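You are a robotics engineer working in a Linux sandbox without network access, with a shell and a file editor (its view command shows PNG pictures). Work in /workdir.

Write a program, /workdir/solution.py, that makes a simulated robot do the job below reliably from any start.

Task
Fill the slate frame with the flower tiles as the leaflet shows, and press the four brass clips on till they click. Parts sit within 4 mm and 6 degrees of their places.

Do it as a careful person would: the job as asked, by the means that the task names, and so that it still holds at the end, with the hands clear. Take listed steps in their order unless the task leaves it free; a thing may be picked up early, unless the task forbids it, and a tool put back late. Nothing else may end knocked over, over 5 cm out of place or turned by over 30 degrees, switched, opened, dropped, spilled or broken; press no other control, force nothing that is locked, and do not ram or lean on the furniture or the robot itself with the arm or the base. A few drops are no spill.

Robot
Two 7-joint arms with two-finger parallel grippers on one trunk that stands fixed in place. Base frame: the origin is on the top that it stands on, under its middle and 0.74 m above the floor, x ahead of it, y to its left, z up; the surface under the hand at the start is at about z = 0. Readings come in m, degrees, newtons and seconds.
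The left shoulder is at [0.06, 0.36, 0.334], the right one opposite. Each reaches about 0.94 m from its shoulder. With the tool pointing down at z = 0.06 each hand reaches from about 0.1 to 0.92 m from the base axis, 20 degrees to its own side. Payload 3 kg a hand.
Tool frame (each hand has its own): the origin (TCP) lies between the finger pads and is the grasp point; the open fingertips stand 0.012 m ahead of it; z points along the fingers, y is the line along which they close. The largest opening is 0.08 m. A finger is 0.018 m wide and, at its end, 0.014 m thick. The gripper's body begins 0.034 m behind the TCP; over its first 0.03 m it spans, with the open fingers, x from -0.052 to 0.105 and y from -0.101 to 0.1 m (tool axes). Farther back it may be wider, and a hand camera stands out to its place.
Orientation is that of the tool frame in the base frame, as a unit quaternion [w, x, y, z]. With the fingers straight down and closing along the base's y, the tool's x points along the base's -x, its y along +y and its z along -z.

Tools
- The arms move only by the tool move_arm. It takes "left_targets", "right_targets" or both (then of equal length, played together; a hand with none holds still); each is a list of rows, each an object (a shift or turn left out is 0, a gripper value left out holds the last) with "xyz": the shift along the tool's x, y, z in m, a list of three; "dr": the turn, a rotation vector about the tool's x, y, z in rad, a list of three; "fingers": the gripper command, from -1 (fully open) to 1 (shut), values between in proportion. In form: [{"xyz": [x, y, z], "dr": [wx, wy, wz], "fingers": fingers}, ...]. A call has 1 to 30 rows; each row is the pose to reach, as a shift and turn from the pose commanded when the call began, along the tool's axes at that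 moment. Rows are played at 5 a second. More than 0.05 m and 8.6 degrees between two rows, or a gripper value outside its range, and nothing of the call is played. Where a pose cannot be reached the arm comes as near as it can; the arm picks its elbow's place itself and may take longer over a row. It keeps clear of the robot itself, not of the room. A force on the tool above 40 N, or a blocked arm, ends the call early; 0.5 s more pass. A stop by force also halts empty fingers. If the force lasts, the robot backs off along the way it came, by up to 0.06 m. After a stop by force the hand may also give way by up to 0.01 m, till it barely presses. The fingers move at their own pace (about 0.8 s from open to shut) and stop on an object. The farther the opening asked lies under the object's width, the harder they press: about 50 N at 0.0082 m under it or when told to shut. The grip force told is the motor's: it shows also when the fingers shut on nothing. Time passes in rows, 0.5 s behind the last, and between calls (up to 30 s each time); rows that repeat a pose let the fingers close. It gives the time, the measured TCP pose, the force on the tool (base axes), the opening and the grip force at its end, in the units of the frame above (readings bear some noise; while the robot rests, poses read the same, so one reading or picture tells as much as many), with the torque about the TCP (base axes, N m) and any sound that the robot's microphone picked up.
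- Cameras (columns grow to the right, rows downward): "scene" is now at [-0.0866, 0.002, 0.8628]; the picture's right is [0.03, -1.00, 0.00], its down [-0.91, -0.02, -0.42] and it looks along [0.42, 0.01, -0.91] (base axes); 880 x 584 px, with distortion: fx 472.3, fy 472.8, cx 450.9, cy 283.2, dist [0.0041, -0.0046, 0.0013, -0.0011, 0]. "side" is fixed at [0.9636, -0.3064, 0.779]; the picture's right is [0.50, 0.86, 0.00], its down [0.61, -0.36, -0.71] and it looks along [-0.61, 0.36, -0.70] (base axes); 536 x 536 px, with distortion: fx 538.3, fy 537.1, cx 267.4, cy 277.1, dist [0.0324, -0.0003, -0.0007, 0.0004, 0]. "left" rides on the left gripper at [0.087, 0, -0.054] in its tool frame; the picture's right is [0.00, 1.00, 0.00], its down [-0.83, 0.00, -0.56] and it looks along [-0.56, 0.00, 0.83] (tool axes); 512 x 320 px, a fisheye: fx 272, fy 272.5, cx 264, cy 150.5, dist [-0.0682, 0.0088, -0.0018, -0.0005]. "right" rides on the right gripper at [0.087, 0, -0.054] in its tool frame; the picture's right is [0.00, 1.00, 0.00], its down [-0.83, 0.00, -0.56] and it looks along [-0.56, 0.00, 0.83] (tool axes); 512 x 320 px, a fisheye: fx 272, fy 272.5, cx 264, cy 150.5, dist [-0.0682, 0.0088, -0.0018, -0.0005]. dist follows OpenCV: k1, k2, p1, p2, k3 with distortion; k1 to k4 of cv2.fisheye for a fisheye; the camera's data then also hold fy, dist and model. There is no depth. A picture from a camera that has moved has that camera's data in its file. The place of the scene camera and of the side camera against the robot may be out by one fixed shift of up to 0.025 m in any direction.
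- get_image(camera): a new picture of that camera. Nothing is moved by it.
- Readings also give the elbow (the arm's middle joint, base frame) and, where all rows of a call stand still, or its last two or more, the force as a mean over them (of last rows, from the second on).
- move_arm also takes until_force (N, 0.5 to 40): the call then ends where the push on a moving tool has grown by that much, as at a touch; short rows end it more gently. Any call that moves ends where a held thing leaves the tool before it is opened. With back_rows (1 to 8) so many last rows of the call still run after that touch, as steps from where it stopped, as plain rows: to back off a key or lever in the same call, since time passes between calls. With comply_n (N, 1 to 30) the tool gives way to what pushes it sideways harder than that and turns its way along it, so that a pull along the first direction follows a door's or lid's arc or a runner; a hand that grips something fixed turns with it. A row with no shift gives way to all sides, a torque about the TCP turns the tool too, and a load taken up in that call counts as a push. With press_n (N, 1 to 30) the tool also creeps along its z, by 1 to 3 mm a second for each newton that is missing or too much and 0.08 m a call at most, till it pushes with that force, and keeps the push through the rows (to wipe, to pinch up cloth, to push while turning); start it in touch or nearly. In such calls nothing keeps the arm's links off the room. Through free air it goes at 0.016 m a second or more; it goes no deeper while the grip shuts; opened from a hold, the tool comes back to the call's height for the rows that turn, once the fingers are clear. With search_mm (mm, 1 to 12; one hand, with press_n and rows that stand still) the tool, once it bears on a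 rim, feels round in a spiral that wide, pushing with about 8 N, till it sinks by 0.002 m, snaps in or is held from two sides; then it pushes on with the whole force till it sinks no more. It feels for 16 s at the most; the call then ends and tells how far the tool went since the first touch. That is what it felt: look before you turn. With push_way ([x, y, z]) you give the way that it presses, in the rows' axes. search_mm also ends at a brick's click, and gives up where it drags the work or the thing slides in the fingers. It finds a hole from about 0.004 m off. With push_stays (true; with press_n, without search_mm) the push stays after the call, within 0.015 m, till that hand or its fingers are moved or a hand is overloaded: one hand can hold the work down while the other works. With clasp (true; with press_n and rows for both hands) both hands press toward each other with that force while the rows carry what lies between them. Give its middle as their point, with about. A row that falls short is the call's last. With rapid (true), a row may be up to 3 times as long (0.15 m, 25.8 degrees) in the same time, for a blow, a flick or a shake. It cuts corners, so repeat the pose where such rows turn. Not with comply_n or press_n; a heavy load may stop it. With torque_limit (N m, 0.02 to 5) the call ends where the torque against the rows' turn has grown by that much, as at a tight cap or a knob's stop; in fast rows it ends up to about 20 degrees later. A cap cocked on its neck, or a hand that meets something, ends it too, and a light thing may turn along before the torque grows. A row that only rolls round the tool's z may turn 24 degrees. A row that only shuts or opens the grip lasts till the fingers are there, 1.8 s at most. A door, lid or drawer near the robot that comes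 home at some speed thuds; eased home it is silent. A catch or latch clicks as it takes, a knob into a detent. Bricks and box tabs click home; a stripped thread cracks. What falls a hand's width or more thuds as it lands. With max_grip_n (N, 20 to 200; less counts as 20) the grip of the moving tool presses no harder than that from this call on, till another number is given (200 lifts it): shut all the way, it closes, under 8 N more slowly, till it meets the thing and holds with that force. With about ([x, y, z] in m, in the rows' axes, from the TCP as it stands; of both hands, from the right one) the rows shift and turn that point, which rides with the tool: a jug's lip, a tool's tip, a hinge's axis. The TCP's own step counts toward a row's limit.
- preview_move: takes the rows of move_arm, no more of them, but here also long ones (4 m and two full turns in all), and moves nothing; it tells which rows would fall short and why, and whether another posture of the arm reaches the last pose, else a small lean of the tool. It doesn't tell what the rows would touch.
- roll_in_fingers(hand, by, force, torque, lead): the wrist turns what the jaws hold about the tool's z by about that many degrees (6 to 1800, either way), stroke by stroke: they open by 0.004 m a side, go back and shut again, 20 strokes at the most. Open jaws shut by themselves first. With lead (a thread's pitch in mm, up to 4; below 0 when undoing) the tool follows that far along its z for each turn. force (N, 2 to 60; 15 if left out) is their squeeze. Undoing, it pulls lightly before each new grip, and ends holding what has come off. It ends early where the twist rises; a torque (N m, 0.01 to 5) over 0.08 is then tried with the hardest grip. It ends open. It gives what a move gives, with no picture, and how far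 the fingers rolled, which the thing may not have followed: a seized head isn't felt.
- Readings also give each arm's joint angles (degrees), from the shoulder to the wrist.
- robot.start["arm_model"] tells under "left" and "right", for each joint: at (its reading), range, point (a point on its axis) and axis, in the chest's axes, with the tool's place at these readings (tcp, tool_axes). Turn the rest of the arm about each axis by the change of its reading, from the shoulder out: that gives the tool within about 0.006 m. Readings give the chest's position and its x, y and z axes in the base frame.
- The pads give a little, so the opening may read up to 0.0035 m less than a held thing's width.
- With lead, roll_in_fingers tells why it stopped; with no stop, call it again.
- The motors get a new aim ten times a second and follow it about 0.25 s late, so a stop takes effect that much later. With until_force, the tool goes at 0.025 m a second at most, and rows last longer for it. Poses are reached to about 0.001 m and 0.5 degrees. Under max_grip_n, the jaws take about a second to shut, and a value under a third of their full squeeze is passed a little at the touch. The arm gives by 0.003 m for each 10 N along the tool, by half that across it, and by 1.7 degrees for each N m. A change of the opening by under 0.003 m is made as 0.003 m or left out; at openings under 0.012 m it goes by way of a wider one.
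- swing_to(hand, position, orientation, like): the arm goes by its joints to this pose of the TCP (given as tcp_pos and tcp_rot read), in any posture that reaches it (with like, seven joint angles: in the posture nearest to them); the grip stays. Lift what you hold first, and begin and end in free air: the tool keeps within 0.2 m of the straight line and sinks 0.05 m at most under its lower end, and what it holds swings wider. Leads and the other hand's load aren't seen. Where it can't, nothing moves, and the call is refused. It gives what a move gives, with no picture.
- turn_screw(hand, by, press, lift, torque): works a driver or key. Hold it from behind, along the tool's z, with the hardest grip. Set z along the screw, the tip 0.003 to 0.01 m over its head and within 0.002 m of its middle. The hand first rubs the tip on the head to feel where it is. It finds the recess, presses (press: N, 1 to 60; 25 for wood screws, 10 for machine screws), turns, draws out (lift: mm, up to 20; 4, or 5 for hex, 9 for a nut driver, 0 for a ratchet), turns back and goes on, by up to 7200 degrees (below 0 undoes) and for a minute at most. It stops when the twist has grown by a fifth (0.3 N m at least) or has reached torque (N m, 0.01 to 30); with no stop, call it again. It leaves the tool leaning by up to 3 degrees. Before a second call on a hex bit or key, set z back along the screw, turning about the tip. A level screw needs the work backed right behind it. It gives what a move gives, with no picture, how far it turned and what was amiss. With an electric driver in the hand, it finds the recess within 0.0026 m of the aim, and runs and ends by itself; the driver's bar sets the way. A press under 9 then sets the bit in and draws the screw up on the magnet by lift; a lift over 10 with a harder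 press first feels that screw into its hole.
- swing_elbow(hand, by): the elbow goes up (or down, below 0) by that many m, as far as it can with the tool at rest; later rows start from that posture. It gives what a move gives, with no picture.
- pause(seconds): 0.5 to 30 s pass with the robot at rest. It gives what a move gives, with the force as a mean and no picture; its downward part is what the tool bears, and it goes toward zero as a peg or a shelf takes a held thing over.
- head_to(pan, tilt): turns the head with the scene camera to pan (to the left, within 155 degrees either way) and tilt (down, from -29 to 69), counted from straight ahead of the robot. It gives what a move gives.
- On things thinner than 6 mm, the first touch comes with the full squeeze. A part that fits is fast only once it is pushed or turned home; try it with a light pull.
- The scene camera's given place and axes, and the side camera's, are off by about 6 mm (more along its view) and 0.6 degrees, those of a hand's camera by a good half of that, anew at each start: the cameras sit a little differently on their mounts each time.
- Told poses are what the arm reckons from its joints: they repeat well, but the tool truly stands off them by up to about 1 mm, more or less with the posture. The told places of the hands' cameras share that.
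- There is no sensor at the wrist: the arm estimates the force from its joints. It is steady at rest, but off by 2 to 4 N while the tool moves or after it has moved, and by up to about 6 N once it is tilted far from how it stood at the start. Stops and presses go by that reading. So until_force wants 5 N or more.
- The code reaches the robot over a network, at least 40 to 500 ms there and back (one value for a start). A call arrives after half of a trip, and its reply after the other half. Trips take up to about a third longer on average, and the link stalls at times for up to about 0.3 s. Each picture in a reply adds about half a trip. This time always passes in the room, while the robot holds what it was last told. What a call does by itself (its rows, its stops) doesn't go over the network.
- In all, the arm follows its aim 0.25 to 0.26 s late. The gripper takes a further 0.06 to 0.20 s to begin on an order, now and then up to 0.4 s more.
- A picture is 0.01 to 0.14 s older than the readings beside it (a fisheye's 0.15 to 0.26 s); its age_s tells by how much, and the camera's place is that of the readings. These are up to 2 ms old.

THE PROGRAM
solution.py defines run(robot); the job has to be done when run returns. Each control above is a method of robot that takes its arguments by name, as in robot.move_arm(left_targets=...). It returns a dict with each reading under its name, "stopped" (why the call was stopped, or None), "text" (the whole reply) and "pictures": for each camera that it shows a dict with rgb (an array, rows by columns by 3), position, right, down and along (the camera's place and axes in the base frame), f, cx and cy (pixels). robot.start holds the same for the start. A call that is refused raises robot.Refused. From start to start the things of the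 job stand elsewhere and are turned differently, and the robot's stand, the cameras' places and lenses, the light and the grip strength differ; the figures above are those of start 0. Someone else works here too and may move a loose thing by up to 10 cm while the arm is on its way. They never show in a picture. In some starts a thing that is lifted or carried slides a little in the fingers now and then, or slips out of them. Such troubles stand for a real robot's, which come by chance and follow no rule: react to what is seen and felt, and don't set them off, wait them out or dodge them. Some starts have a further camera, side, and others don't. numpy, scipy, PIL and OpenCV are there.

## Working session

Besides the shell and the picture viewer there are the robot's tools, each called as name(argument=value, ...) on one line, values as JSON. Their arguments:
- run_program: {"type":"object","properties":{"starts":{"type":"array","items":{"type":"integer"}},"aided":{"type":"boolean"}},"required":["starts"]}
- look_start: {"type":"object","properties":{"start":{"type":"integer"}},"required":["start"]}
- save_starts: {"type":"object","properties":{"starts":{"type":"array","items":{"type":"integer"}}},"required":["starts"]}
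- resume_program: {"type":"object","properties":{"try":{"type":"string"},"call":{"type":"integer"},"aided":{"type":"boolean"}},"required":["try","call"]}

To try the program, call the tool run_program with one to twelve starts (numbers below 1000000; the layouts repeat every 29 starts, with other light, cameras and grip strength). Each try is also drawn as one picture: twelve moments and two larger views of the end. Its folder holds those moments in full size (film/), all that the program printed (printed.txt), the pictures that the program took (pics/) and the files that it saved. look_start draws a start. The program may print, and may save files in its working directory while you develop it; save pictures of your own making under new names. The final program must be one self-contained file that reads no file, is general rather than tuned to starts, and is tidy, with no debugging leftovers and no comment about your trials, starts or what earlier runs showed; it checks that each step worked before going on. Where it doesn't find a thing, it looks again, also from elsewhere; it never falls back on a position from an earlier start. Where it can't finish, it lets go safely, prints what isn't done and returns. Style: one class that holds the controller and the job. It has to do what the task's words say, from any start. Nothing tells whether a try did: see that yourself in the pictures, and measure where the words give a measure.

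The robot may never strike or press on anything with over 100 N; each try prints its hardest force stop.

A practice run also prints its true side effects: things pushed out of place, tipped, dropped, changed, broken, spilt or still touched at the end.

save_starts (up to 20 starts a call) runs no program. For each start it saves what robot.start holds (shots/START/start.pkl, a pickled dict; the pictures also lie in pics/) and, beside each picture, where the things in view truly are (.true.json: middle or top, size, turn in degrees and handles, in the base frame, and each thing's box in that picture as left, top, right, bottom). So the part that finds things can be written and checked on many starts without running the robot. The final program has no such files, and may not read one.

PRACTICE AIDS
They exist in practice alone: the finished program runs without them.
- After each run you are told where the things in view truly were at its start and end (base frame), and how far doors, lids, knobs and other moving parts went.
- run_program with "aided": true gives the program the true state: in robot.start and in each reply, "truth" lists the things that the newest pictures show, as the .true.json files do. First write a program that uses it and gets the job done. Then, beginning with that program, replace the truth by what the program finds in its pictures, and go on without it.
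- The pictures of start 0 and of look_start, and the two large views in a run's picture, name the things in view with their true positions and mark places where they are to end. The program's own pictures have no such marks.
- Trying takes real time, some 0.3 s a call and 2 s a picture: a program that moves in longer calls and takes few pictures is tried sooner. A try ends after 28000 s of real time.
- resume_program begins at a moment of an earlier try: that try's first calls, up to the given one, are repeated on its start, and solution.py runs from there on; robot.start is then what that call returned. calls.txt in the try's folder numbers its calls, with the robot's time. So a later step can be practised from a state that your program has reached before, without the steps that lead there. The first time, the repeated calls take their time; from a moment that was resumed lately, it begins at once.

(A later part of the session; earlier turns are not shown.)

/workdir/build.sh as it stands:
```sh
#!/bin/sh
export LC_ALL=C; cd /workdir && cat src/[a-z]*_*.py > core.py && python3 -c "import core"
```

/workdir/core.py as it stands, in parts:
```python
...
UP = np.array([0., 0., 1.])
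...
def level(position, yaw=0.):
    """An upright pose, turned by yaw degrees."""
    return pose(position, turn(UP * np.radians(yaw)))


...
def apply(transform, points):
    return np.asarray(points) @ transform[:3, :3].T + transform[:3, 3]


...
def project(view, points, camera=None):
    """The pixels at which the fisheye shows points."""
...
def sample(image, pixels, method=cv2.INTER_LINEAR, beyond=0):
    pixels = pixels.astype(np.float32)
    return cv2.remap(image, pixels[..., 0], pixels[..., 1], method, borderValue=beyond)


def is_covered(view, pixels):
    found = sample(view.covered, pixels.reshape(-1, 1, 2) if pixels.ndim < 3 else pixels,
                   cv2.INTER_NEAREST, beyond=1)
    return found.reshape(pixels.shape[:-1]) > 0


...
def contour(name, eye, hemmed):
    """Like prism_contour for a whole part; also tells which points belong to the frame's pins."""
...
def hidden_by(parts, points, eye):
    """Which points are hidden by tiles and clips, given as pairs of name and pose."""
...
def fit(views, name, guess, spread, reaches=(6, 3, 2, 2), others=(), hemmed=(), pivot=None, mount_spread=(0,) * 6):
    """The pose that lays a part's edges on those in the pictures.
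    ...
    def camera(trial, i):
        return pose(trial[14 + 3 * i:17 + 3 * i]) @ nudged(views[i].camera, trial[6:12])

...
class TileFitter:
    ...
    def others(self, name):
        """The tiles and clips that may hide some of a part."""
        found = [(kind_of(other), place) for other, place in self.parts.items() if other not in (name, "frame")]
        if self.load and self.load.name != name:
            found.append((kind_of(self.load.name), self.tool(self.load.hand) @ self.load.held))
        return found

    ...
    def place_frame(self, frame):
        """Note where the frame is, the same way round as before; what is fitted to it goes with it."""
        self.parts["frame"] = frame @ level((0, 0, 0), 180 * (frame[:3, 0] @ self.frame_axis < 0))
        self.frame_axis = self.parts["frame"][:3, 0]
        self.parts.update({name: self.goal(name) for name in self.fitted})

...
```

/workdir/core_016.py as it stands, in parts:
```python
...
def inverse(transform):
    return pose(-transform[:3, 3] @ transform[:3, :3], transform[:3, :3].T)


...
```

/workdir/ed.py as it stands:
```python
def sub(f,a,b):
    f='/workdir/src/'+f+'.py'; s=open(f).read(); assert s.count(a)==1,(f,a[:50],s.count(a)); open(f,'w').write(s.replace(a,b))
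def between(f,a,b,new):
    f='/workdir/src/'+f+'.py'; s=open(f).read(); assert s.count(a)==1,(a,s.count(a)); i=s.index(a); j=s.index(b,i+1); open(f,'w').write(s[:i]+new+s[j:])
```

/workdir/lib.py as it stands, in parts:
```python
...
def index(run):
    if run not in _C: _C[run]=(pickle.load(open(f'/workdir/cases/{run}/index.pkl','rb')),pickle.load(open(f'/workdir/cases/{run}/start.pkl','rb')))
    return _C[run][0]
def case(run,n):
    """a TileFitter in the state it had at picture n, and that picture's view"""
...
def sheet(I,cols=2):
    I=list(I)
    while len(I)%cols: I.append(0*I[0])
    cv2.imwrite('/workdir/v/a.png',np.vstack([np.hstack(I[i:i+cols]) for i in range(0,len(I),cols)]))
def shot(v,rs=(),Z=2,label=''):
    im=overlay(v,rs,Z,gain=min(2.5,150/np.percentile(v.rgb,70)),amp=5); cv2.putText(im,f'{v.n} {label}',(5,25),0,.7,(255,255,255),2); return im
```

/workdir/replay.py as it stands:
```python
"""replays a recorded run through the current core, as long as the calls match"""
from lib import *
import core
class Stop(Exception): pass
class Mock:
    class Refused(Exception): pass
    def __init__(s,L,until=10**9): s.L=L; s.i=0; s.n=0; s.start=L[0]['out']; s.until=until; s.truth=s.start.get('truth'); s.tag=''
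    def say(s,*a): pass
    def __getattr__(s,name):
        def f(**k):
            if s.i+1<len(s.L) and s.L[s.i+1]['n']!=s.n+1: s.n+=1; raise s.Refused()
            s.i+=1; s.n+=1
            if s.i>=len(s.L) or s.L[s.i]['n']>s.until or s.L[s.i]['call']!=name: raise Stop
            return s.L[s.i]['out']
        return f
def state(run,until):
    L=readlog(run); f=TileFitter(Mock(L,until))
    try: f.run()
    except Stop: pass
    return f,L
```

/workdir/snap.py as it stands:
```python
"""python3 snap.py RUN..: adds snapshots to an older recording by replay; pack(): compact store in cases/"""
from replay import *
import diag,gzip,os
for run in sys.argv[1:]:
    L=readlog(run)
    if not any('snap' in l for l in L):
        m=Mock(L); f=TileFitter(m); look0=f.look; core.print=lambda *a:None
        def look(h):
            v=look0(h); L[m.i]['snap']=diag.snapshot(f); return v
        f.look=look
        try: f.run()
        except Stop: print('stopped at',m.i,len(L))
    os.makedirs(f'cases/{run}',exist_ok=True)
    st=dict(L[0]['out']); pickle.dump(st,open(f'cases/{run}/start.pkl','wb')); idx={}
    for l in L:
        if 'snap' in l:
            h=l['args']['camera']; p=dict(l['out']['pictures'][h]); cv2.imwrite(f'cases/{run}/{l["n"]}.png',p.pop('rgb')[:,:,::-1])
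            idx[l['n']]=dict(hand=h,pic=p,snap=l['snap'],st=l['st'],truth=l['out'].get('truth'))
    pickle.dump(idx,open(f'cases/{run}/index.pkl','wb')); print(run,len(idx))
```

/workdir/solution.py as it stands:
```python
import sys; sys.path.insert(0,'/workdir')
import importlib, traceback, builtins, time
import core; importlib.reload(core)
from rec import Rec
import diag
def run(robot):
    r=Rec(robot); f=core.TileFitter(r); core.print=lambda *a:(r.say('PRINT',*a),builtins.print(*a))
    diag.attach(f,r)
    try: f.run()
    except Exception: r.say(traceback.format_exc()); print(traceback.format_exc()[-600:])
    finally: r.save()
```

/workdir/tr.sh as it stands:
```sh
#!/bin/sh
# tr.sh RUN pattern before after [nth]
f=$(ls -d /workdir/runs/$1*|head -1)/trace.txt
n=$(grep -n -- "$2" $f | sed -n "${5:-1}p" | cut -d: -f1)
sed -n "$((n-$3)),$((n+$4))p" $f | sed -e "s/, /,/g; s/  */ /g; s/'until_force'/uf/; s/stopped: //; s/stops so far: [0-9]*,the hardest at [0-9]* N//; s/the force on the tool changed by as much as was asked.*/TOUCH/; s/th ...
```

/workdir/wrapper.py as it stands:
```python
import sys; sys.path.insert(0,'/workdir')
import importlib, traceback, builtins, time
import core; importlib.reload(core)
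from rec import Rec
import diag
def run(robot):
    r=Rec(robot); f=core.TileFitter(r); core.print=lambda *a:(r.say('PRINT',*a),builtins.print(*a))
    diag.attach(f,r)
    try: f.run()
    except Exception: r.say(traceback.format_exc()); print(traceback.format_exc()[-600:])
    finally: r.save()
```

View /workdir/v/a.png

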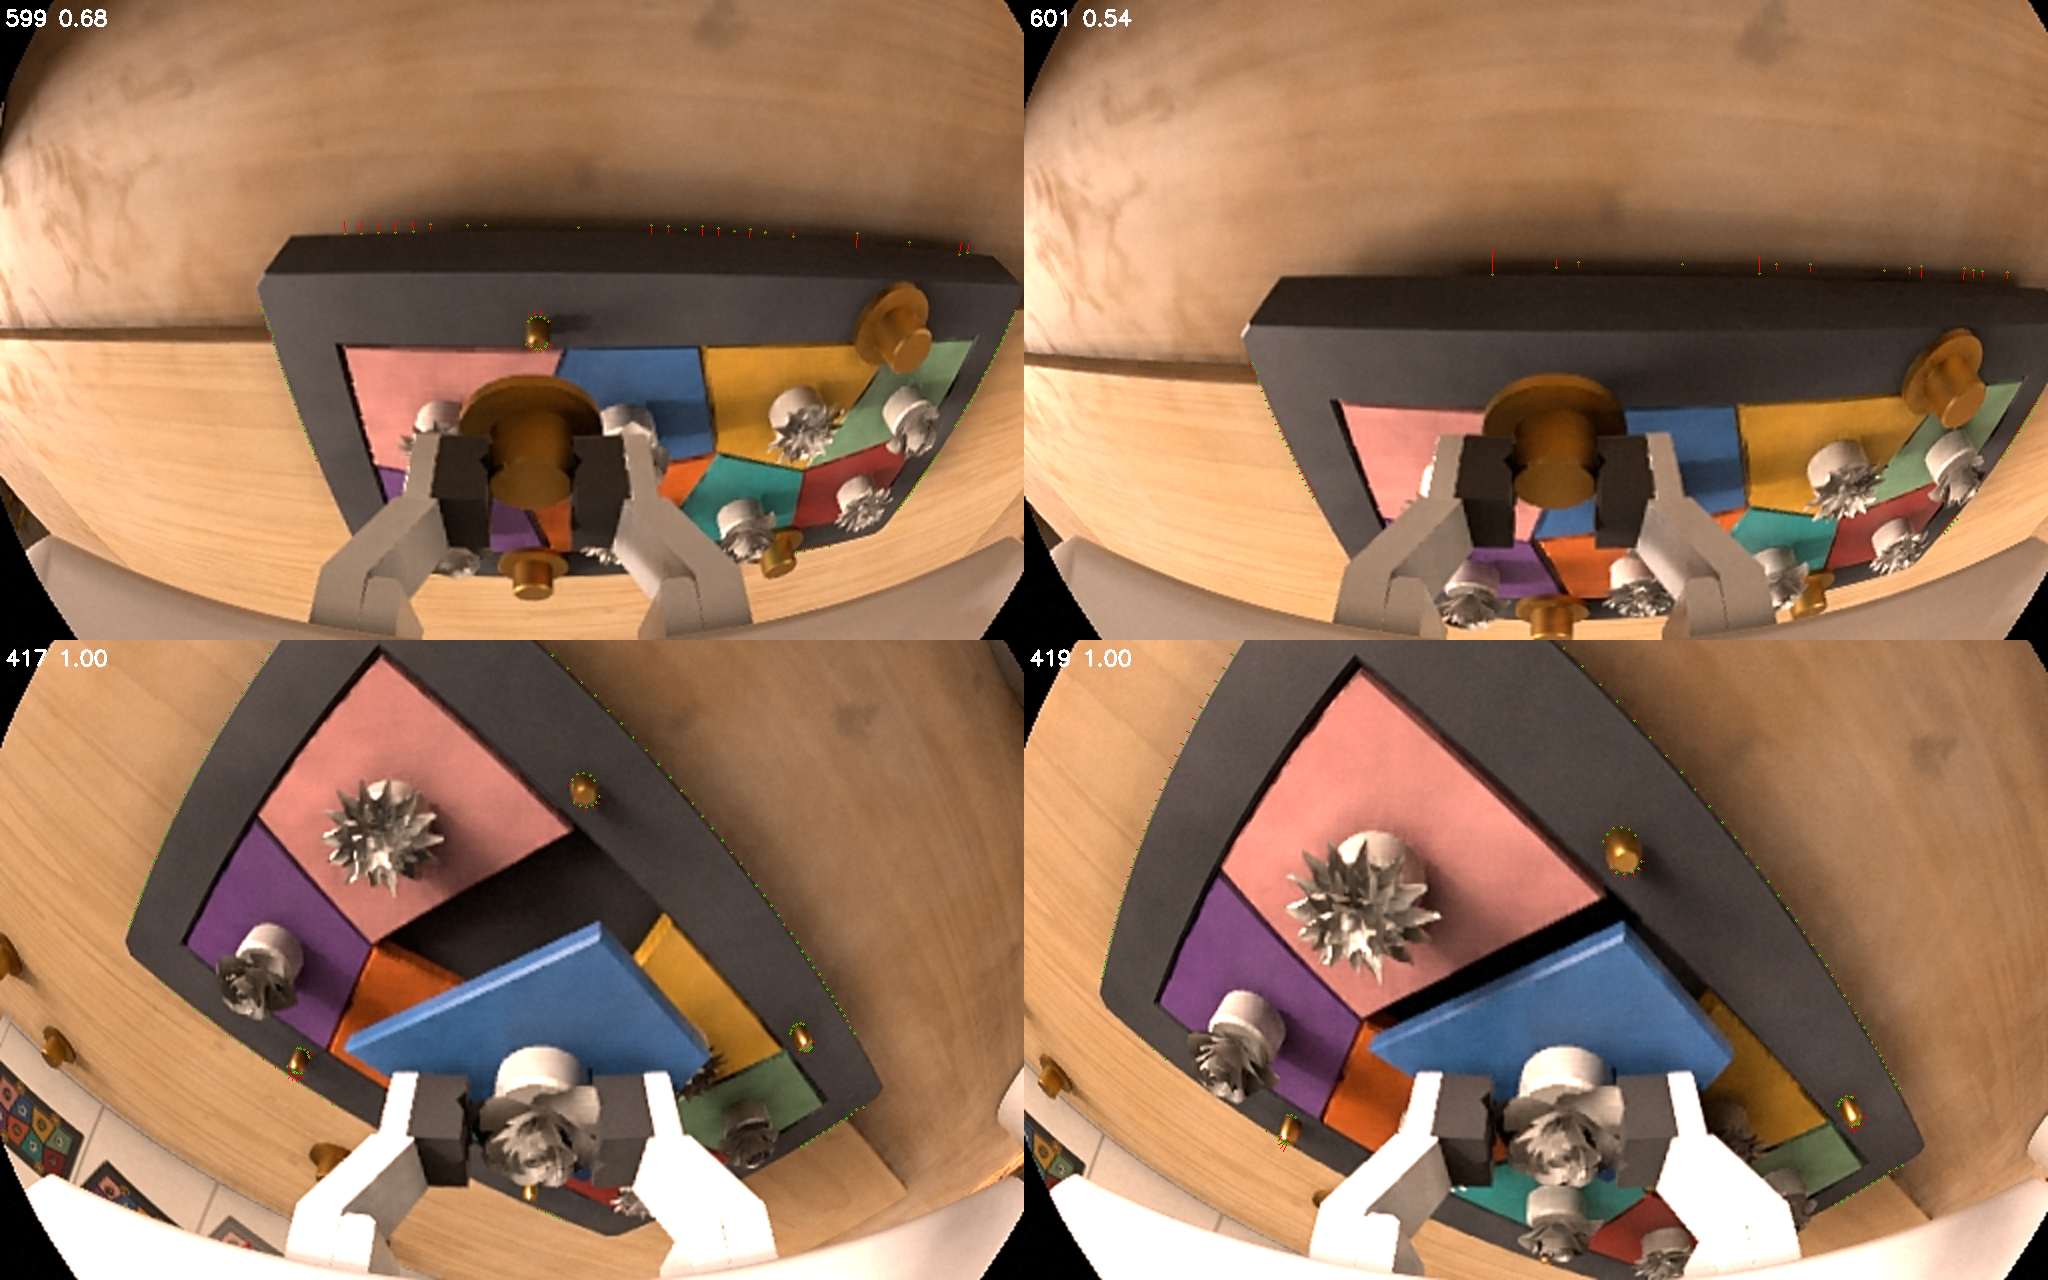

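```bash
cd /workdir && for s in 40 39 43; do python3 snap.py 028_start$s | tail -1; done; ls cases; du -sh cases; df -h /workdir | tail -1; for r in runs/028_start*; do echo $r $(grep "^# follow_frame" $r/trace.txt | awk '{print $5}' | sort -n | head -8); done
```

```text
028_start40 100
028_start39 137
028_start43 131
025_start21
025_start24
025_start8
026_start21
026_start24
026_start8
028_start39
028_start40
028_start43
028_start53
524M	cases
/dev/vda        252G  4.3G   77G   6% /
runs/028_start39 0.69 0.81 0.81 0.82 0.83 0.84 0.86 0.86
runs/028_start40 0.88 0.89 0.95 0.96 0.96 0.98 0.99 1.00
runs/028_start43 0.94 0.94 0.95 0.96 0.97 0.97 0.98 0.98
runs/028_start53 0.46 0.68 0.91 0.95 0.97 0.98 0.98 0.98
```

```bash
cd /workdir && cat > e3.py <<'E'
from lib import *
import core,os,diag
rows=[]
for run in sorted(os.listdir('cases')):
    for n,c in index(run).items():
        st=c['snap']['stack']
        if st[-1] not in ('insert','finish','pull_frame') or 'frame' not in c['snap']['parts']: continue
        f,v=case(run,n)
        r=fit([v],'frame',f.parts['frame'],(.002,.002,0,0,0,.01),(5,3,2,2),f.others('frame'))
        # moved frames
        bad=[]
        for d in ((.03,0,0),(0,.02,0),(.01,.01,10),(.05,-.03,-20)):
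            bad.append(fit([v],'frame',f.parts['frame']@level((d[0],d[1],0),d[2]),(.002,.002,0,0,0,.01),(5,3,2,2),f.others('frame')).support)
        rows.append((r.support,run,n,*bad))
rows.sort()
for r in rows[:14]: print('%.2f %s %d'%r[:3])
B=np.array([r[3:] for r in rows]); print(len(rows),np.percentile(B,[50,90,99,100],axis=0).round(2))
E
time OMP_NUM_THREADS=1 python3 e3.py
```

```text
0.05 025_start21 365
0.14 026_start8 243
0.19 026_start24 627
0.54 028_start53 601
0.60 025_start21 526
0.68 028_start53 599
0.68 025_start21 473
0.69 028_start39 464
0.71 025_start8 436
0.75 025_start21 410
0.76 025_start21 500
0.77 025_start21 471
0.77 025_start8 244
0.78 025_start21 412
338 [[0.5  0.46 0.1  0.06]
 [0.89 0.6  0.17 0.14]
 [1.   0.72 0.23 0.25]
 [1.   0.77 0.25 0.32]]
real	0m38.457s
user	0m37.839s
sys	0m0.572s
```

```bash
cd /workdir && cat > e4.py <<'E'
from lib import *
import core
for run,n in (('028_start53',601),('028_start53',599),('025_start21',526),('025_start21',473),('028_start39',464),('025_start8',436),('025_start21',410),('025_start8',244)):
    f,v=case(run,n); P=f.parts['frame']; eye=v.camera[:3,3]
    local,normals,vague,on_pin=contour('frame',apply(inverse(P),eye),())
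    pts=apply(P,local); px=project(v,pts); seen=~(is_covered(v,px)|hidden_by(f.others('frame'),pts,eye))&~on_pin
    along=project(v,apply(P,local+1e-4*np.cross(UP,normals)))-px; along/=np.linalg.norm(along,axis=1)[:,None]; ac=np.c_[-along[:,1],along[:,0]]
    b=lambda o:sample(v.rgb,(px+o*ac)[seen,None]).mean(2)[:,0]/np.median(v.rgb)
    side=(np.arange(len(px))//44)[seen]
    print(run,n,np.median(v.rgb),[(int(s),int((side==s).sum()),np.percentile(b(-4)[side==s],50).round(2).item(),np.percentile(b(4)[side==s],[10,50,90]).round(2).tolist()) for s in np.unique(side)])
I=[]
for run,n in (('025_start21',526),('025_start21',473),('028_start39',464),('025_start8',436)):
    f,v=case(run,n); r=fit([v],'frame',f.parts['frame'],(.002,.002,0,0,0,.01),(5,3,2,2),f.others('frame')); I.append(cv2.resize(shot(v,[r],label='%.2f'%r.support),None,fx=.7,fy=.7,interpolation=cv2.INTER_AREA))
sheet(I)
E
python3 e4.py | sed 's/\([0-9]\.[0-9][0-9]\)[0-9]*/\1/g'
```

```text
028_start53 601 78.0 [(0, 44, 0.23, [0.28, 0.32, 0.56]), (1, 19, 0.83, [1.09, 1.58, 1.61]), (3, 17, 0.50, [1.14, 1.24, 1.62])]
028_start53 599 88.0 [(0, 44, 0.25, [0.3, 0.33, 0.53]), (1, 22, 0.75, [0.79, 1.43, 1.47]), (2, 6, 0.5, [1.07, 1.51, 1.52]), (3, 32, 0.5, [0.9, 0.99, 1.5])]
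025_start21 526 89.0 [(0, 22, 0.62, [0.46, 0.52, 0.58]), (1, 5, 1.12, [1.27, 1.3, 1.35]), (2, 26, 0.79, [0.8, 1.06, 1.2])]
025_start21 473 68.0 [(0, 40, 0.5, [0.38, 0.58, 0.7]), (1, 39, 0.69, [0.92, 0.99, 1.13]), (2, 4, 1.10, [1.33, 1.49, 1.79]), (3, 12, 0.88, [1.81, 1.85, 1.89])]
028_start39 464 58.0 [(0, 14, 0.75, [1.34, 1.55, 1.79]), (1, 44, 0.50, [0.36, 0.42, 0.61]), (2, 12, 0.70, [0.84, 1.04, 1.46])]
025_start8 436 81.0 [(0, 18, 0.52, [0.42, 0.51, 0.54]), (2, 13, 1.73, [1.92, 2.13, 2.43]), (3, 11, 0.70, [0.54, 0.72, 1.63])]
025_start21 410 78.0 [(0, 39, 0.63, [0.39, 0.5, 0.61]), (1, 37, 0.60, [0.75, 0.82, 0.89]), (2, 23, 1.07, [0.96, 1.18, 1.84]), (3, 11, 0.73, [1.45, 1.56, 1.59])]
025_start8 244 82.0 [(0, 18, 0.61, [0.87, 0.93, 0.99]), (1, 44, 0.33, [0.29, 0.36, 0.77]), (2, 26, 0.80, [1.02, 1.38, 1.47]), (3, 4, 0.93, [0.03, 0.36, 1.0])]
```

View /workdir/v/a.png

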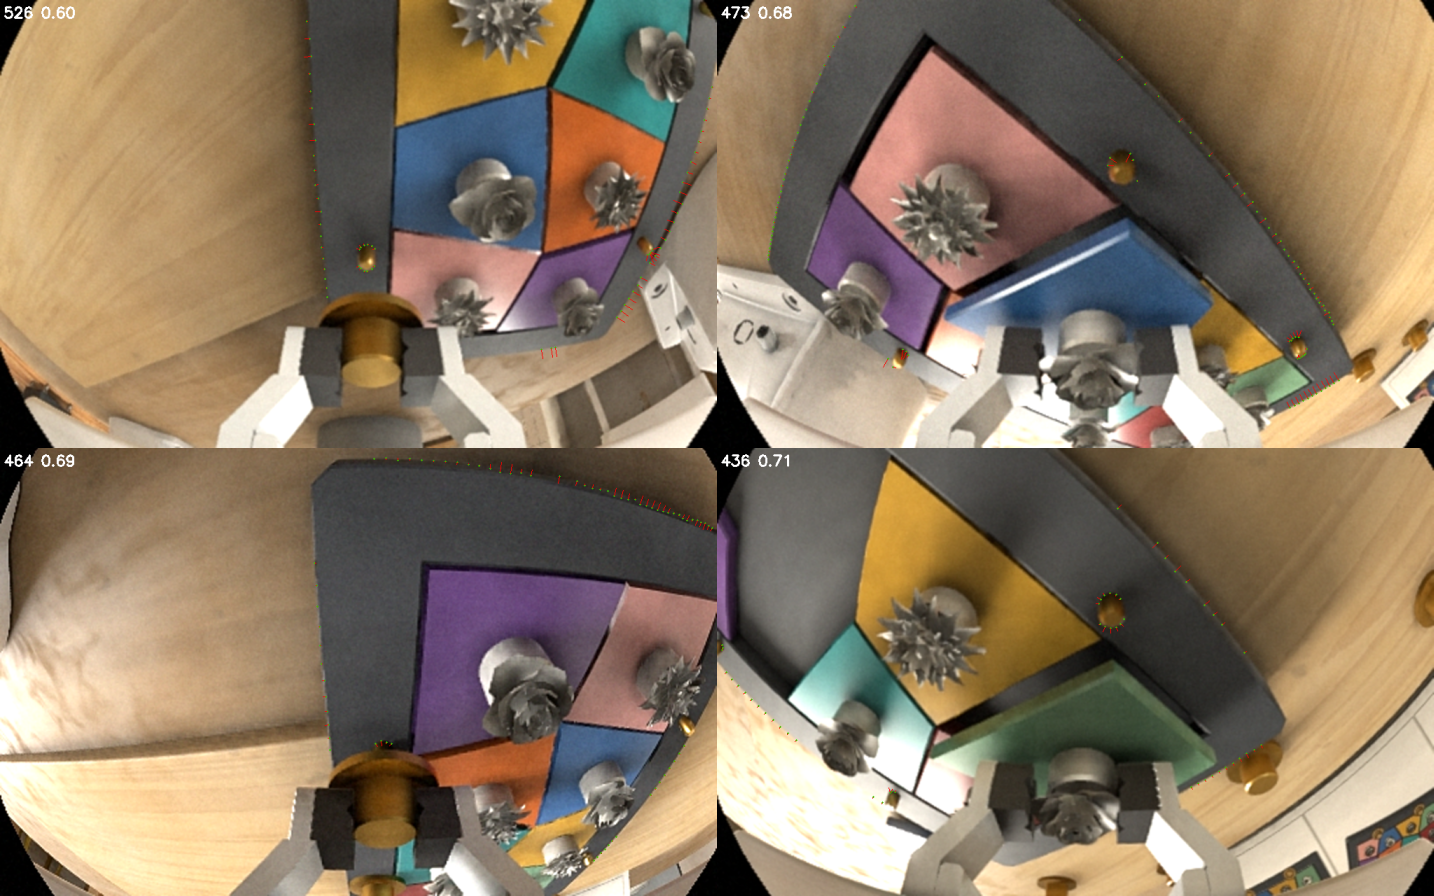

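```bash
cd /workdir && cat > e1.py <<'E'
from ed import sub
sub('e_look','''        for reaches, scale, needed in (((5, 3, 2, 2), 1, .65), ((20, 12, 6, 3, 2), 4, .75)):
            found = fit([view], "frame", last, (.002 * scale, .002 * scale, 0, 0, 0, .01 * scale),
                        reaches, self.others("frame"))
            if found.support > needed:
                self.place_frame(found.pose)
                return
''','''        spread, others = np.array([.002, .002, 0, 0, 0, .01]), self.others("frame")
        found = fit([view], "frame", last, spread, (5, 3, 2, 2), others)
        if found.support < .65:
            shifted = fit([view], "frame", last, 4 * spread, (20, 12, 6, 3, 2), others)
            found = shifted if shifted.support > .75 else found
        if found.support > .45:
            return self.place_frame(found.pose)
''')
E
python3 e1.py && ./build.sh
for r in runs/028_start*; do echo $r; grep -E "^# watch_load" $r/trace.txt | awk '{s=($3=="0.0s"||1); print}' | sed 's/# watch_load [0-9.]*s //; s/held.*head/head/; s/  */ /g' | awk '{ for(i=1;i<=NF;i++) if($i=="sup" && $(i+1)<0.93) print }'; done; W=170 ./tr.sh 028_start39 "slipped" 10 22 1;  W=170 ./tr.sh 028_start39 "slipped" 8 22 2
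```

```text
runs/028_start39
teal sup 0.84 head 104.1 tilt 0.2 ERR [ 0.8 -1.2 0.2] dyaw -0.6 tilt 0/1
red sup 0.88 head -149.9 tilt 0.2 ERR [1.2 1.2 0.6] dyaw -0.4 tilt 1/1
purple sup 0.90 head 134.8 tilt 0.3 ERR [ 1.5 -1.5 1. ] dyaw -0.2 tilt 1/1
yellow sup 0.87 head 74.8 tilt 0.2 ERR [ 0.6 -1.5 0.5] dyaw 0.3 tilt 1/1
runs/028_start40
pink sup 0.88 head -120.3 tilt 0.3 ERR [ 0.6 -0.9 0.4] dyaw -0.2 tilt 0/0
blue sup 0.88 head -45.2 tilt 0.0 ERR [ 0.7 -0.2 0.6] dyaw 0.2 tilt 0/3
runs/028_start43
teal sup 0.92 head 90.0 tilt 0.2 ERR [ 0.9 -1.4 0.3] dyaw 0.3 tilt 1/1
red sup 0.87 head 30.0 tilt 0.1 ERR [ 0.6 -1.6 0.6] dyaw -0.0 tilt 0/0
purple sup 0.84 head 135.4 tilt 0.1 ERR [ 1. -1.9 0.7] dyaw 0.1 tilt 1/1
yellow sup 0.83 head 75.2 tilt 0.3 ERR [ 1.6 -1.7 0.8] dyaw 0.1 tilt 1/1
clip 1 sup 0.90 head 134.9 tilt 0.3 ERR [ 1.7 -0.1 -0.6] dyaw 0.0 tilt 1/0
runs/028_start53
purple sup 0.85 head -45.2 tilt 0.2 ERR [-1.2 -0.3 2.6] dyaw 1.4 tilt 1/5
green sup 0.75 head -44.4 tilt 0.1 ERR [ 0.6 -2.6 -1.5] dyaw -0.4 tilt 1/1
pink sup 0.92 head 90.1 tilt 0.1 ERR [0.4 1.1 0.1] dyaw 0.8 tilt 1/3
blue sup 0.65 head 135.9 tilt 0.3 ERR [-0.4 -0.4 1.5] dyaw 1.3 tilt 1/9
pic 148
# find_again 0.2s red lastsup 1.00 ERR [ 3.4 0.6 -0. ] dyaw 0.3 tilt 14/13
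149 281.0 move_ r [0.2067,-0.2904,0.0537] F [-0.2,-1.3,4.9] w 0.0442 0.1 {uf: 12} 
pic 150
# find_again 0.0s red lastsup 0.99 ERR [3.9 0.5 0.7] dyaw 0.2 tilt 14/13
151 283.1 move_ r [0.1892,-0.3071,0.0344] F [2.2,0.0,5.2] w 0.0442 0.0 {uf: 12} 
152 284.7 move_ r [0.1892,-0.3071,0.0344] F [2.1,-0.1,5.4] w 0.0274 45.9 
pic 153
# take 0.3s red sup 0.91 held [-20.8 -0.04 17.79] head -104.9 tilt 60.8 ERR [3.7 0.6 0.8] dyaw -0.0 tilt 14/13
154 286.0 move_ r [0.1955,-0.3019,0.0609] F [-1.3,-2.2,4.7] w 0.0 35.7 stopped in row 4 (right hand): the held thing left the tool; the commanded pose is now the measured
PRINT red: it slipped out of the fingers
155 287.1 move_ r [0.2121,-0.2862,0.0809] F [-0.3,-1.9,3.4] w 0.0 35.9 
156 288.5 move_ r [0.2288,-0.2696,0.1003] F [0.3,-1.9,3.3] w 0.0 35.0 
157 290.4 move_ r [0.2287,-0.2696,0.1001] F [0.3,-1.8,3.4] w 0.08 0.0 
158 292.5 swing r [0.2845,-0.1027,0.1623] F [-0.8,-1.0,0.9] w 0.08 0.1 
pic 159
160 294.6 swing r [0.2817,-0.0799,0.1617] F [0.5,-2.3,2.6] w 0.08 0.1 
pic 161
162 296.7 swing r [0.259,-0.0751,0.1614] F [0.8,-1.4,1.4] w 0.08 0.0 
pic 163
164 299.1 swing r [0.2772,-0.0545,0.162] F [0.8,-1.8,2.3] w 0.08 0.0 
pic 165
166 301.7 swing r [0.2863,-0.0706,0.1621] F [-0.4,-1.9,0.5] w 0.08 0.1 
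pic 167
# follow_frame 0.0s sup 0.94 doubt [0.16 0.14 0.11] at [265.26 -93.77] 166.84 ERR [ 0.3 -0.8 1.5] dyaw -0.2 tilt 1/1
check teal 0.96 [-0.5 -1.1 1.1 -1.1 -0.2 0.5]
168 305.4 swing r [0.3671,-0.609,0.2053] F [2.0,0.5,2.8] w 0.08 0.1 
169 308.6 swing r [-0.2038,-0.6735,0.2602] F [0.2,-1.9,1.8] w 0.08 0.1 
170 309.8 move_ l [-0.2032,0.6742,0.26] F [-0.3,-1.1,0.6] w 0.0 32.2 
171 312.4 swing l [0.1983,0.6958,0.2714] F [-1.9,-1.5,-1.7] w 0.0 32.9 
172 314.8 swing l [0.3701,0.3899,0.3006] F [-0.1,-1.4,-0.8] w 0.0 32.3 
pic 173
174 316.6 swing l [0.3702,0.1298,0.2996] F [-0.3,-1.2,-2.1] w 0.0 31.9 
504 813.2 move_ l [0.5276,-0.0305,0.0607] F [-0.1,0.1,0.7] w 0.029 0.1 {uf: 12} 
pic 505
# find_again 0.0s clip 4 lastsup 0.97 ERR [ 1.6 0.9 -0. ] dyaw 0.0 tilt 0/0
506 815.3 move_ l [0.5279,-0.0309,0.0289] F [-0.5,-0.6,-2.0] w 0.029 0.1 {uf: 12} 
507 816.7 move_ l [0.5279,-0.0308,0.0288] F [-0.5,-0.3,-1.7] w 0.016 45.8 
pic 508
# take 0.3s clip 4 sup 1.00 held [-0.01 0.67 16.8 ] head -0.0 tilt 0.2 ERR [ 1.8 0.9 -0. ] dyaw 0.0 tilt 0/0
509 818.7 move_ l [0.5275,-0.0304,0.0869] F [-0.4,-0.8,-1.2] w 0.0 36.0 stopped in row 8 (left hand): the held thing left the tool; the commanded pose is now the measured
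PRINT clip 4: it slipped out of the fingers
510 819.8 move_ r [-0.203,-0.6737,0.2603] F [1.4,-0.4,1.1] w 0.08 0.0 
511 820.9 swing l [0.5273,-0.0306,0.1468] F [-0.5,-0.7,-2.0] w 0.0 35.6 
512 822.8 swing l [0.6287,0.3876,0.2085] F [-0.2,-1.2,-1.5] w 0.0 35.6 
513 825.6 swing l [0.4285,0.7281,0.258] F [0.1,-0.5,0.2] w 0.0 35.1 
514 829.4 swing l [-0.2033,0.6747,0.32] F [-0.8,-1.4,-1.5] w 0.0 35.6 
515 830.4 swing l [-0.2033,0.6746,0.2604] F [-0.7,-0.7,-0.3] w 0.0 35.2 
516 833.7 swing r [0.35,-0.6035,0.2083] F [0.3,0.1,1.4] w 0.08 0.0 
517 836.9 swing r [0.2847,-0.1045,0.1619] F [0.1,-1.2,2.9] w 0.08 0.0 
pic 518
519 839.1 swing r [0.282,-0.0818,0.1618] F [0.0,-1.6,3.4] w 0.08 0.1 
pic 520
521 841.1 swing r [0.2597,-0.0767,0.1619] F [0.5,-1.0,2.2] w 0.08 0.0 
pic 522
523 843.6 swing r [0.2779,-0.0564,0.1622] F [0.3,-2.3,2.0] w 0.08 0.1 
pic 524
525 846.2 swing r [0.2868,-0.0719,0.162] F [-0.2,-0.7,2.7] w 0.08 0.0 
pic 526
# follow_frame 0.0s sup 0.94 doubt [0.18 0.17 0.14] at [265.31 -94.02] 167.03 ERR [ 0.3 -0. 1.5] dyaw 0.0 tilt 1/1
check pink 1.0 [-0.5 -0.2 0.5 -0.5 -1.7 -0.5]
check blue 0.99 [-0.3 -0.1 -0.4 -1.2 2.3 -0.7]
527 850.0 swing r [0.3662,-0.6087,0.2054] F [0.3,-0.7,1.6] w 0.08 0.1 
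528 853.4 swing r [-0.2038,-0.6735,0.2603] F [0.8,1.2,1.6] w 0.08 0.1 
```

```bash
cd /workdir && for f in runs/*/trace.txt; do grep -H -B2 "held thing left" $f | grep -v "^--" | grep -E "move_|swing" | tail -n 4 | sed -e 's/runs.//; s/.trace.txt//; s/, /,/g; s/  */ /g' | cut -c1-150; done | grep "left the tool\|stopped" | head -20; grep -l "slipped" runs/*/printed.txt
```

```text
021_start1:245 503.4 move_ l [0.3653,0.0827,0.0977] F [0.7,-1.8,-1.5] w 0.0 33.4 stopped in row 8 (left hand): the held thing left the tool; the comma
022_start0:58 92.9 move_ r [0.3871,0.3378,0.0874] F [-0.7,1.2,-0.4] w 0.0 38.4 stopped in row 7 (right hand): the held thing left the tool; the comman
025_start24:226 477.6 swing r [0.2809,-0.0587,0.1225] F [-2.0,-1.2,0.1] w 0.0 21.6 stopped (right hand): the held thing left the tool; the commanded p
026_start24:561 1007.9 move_ r [0.22,0.1052,0.107] F [-1.1,-1.8,-0.9] w 0.0 32.6 stops so far: 2,the hardest at 41 N | stopped in row 7 (right hand): 
026_start24:584 1062.5 move_ l [0.2244,0.1122,0.1061] F [-3.0,0.2,1.8] w 0.0 32.4 stops so far: 2,the hardest at 41 N | stopped in row 7 (left hand): 
028_start39:154 286.0 move_ r [0.1955,-0.3019,0.0609] F [-1.3,-2.2,4.7] w 0.0 35.7 stopped in row 4 (right hand): the held thing left the tool; the co
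028_start39:509 818.7 move_ l [0.5275,-0.0304,0.0869] F [-0.4,-0.8,-1.2] w 0.0 36.0 stopped in row 8 (left hand): the held thing left the tool; the co
runs/021_start1/printed.txt
runs/022_start0/printed.txt
runs/025_start24/printed.txt
runs/026_start24/printed.txt
runs/027_start40/printed.txt
runs/028_start39/printed.txt
```

```bash
cd /workdir
cp wrapper.py solution.py
```

```text
(no output)
```

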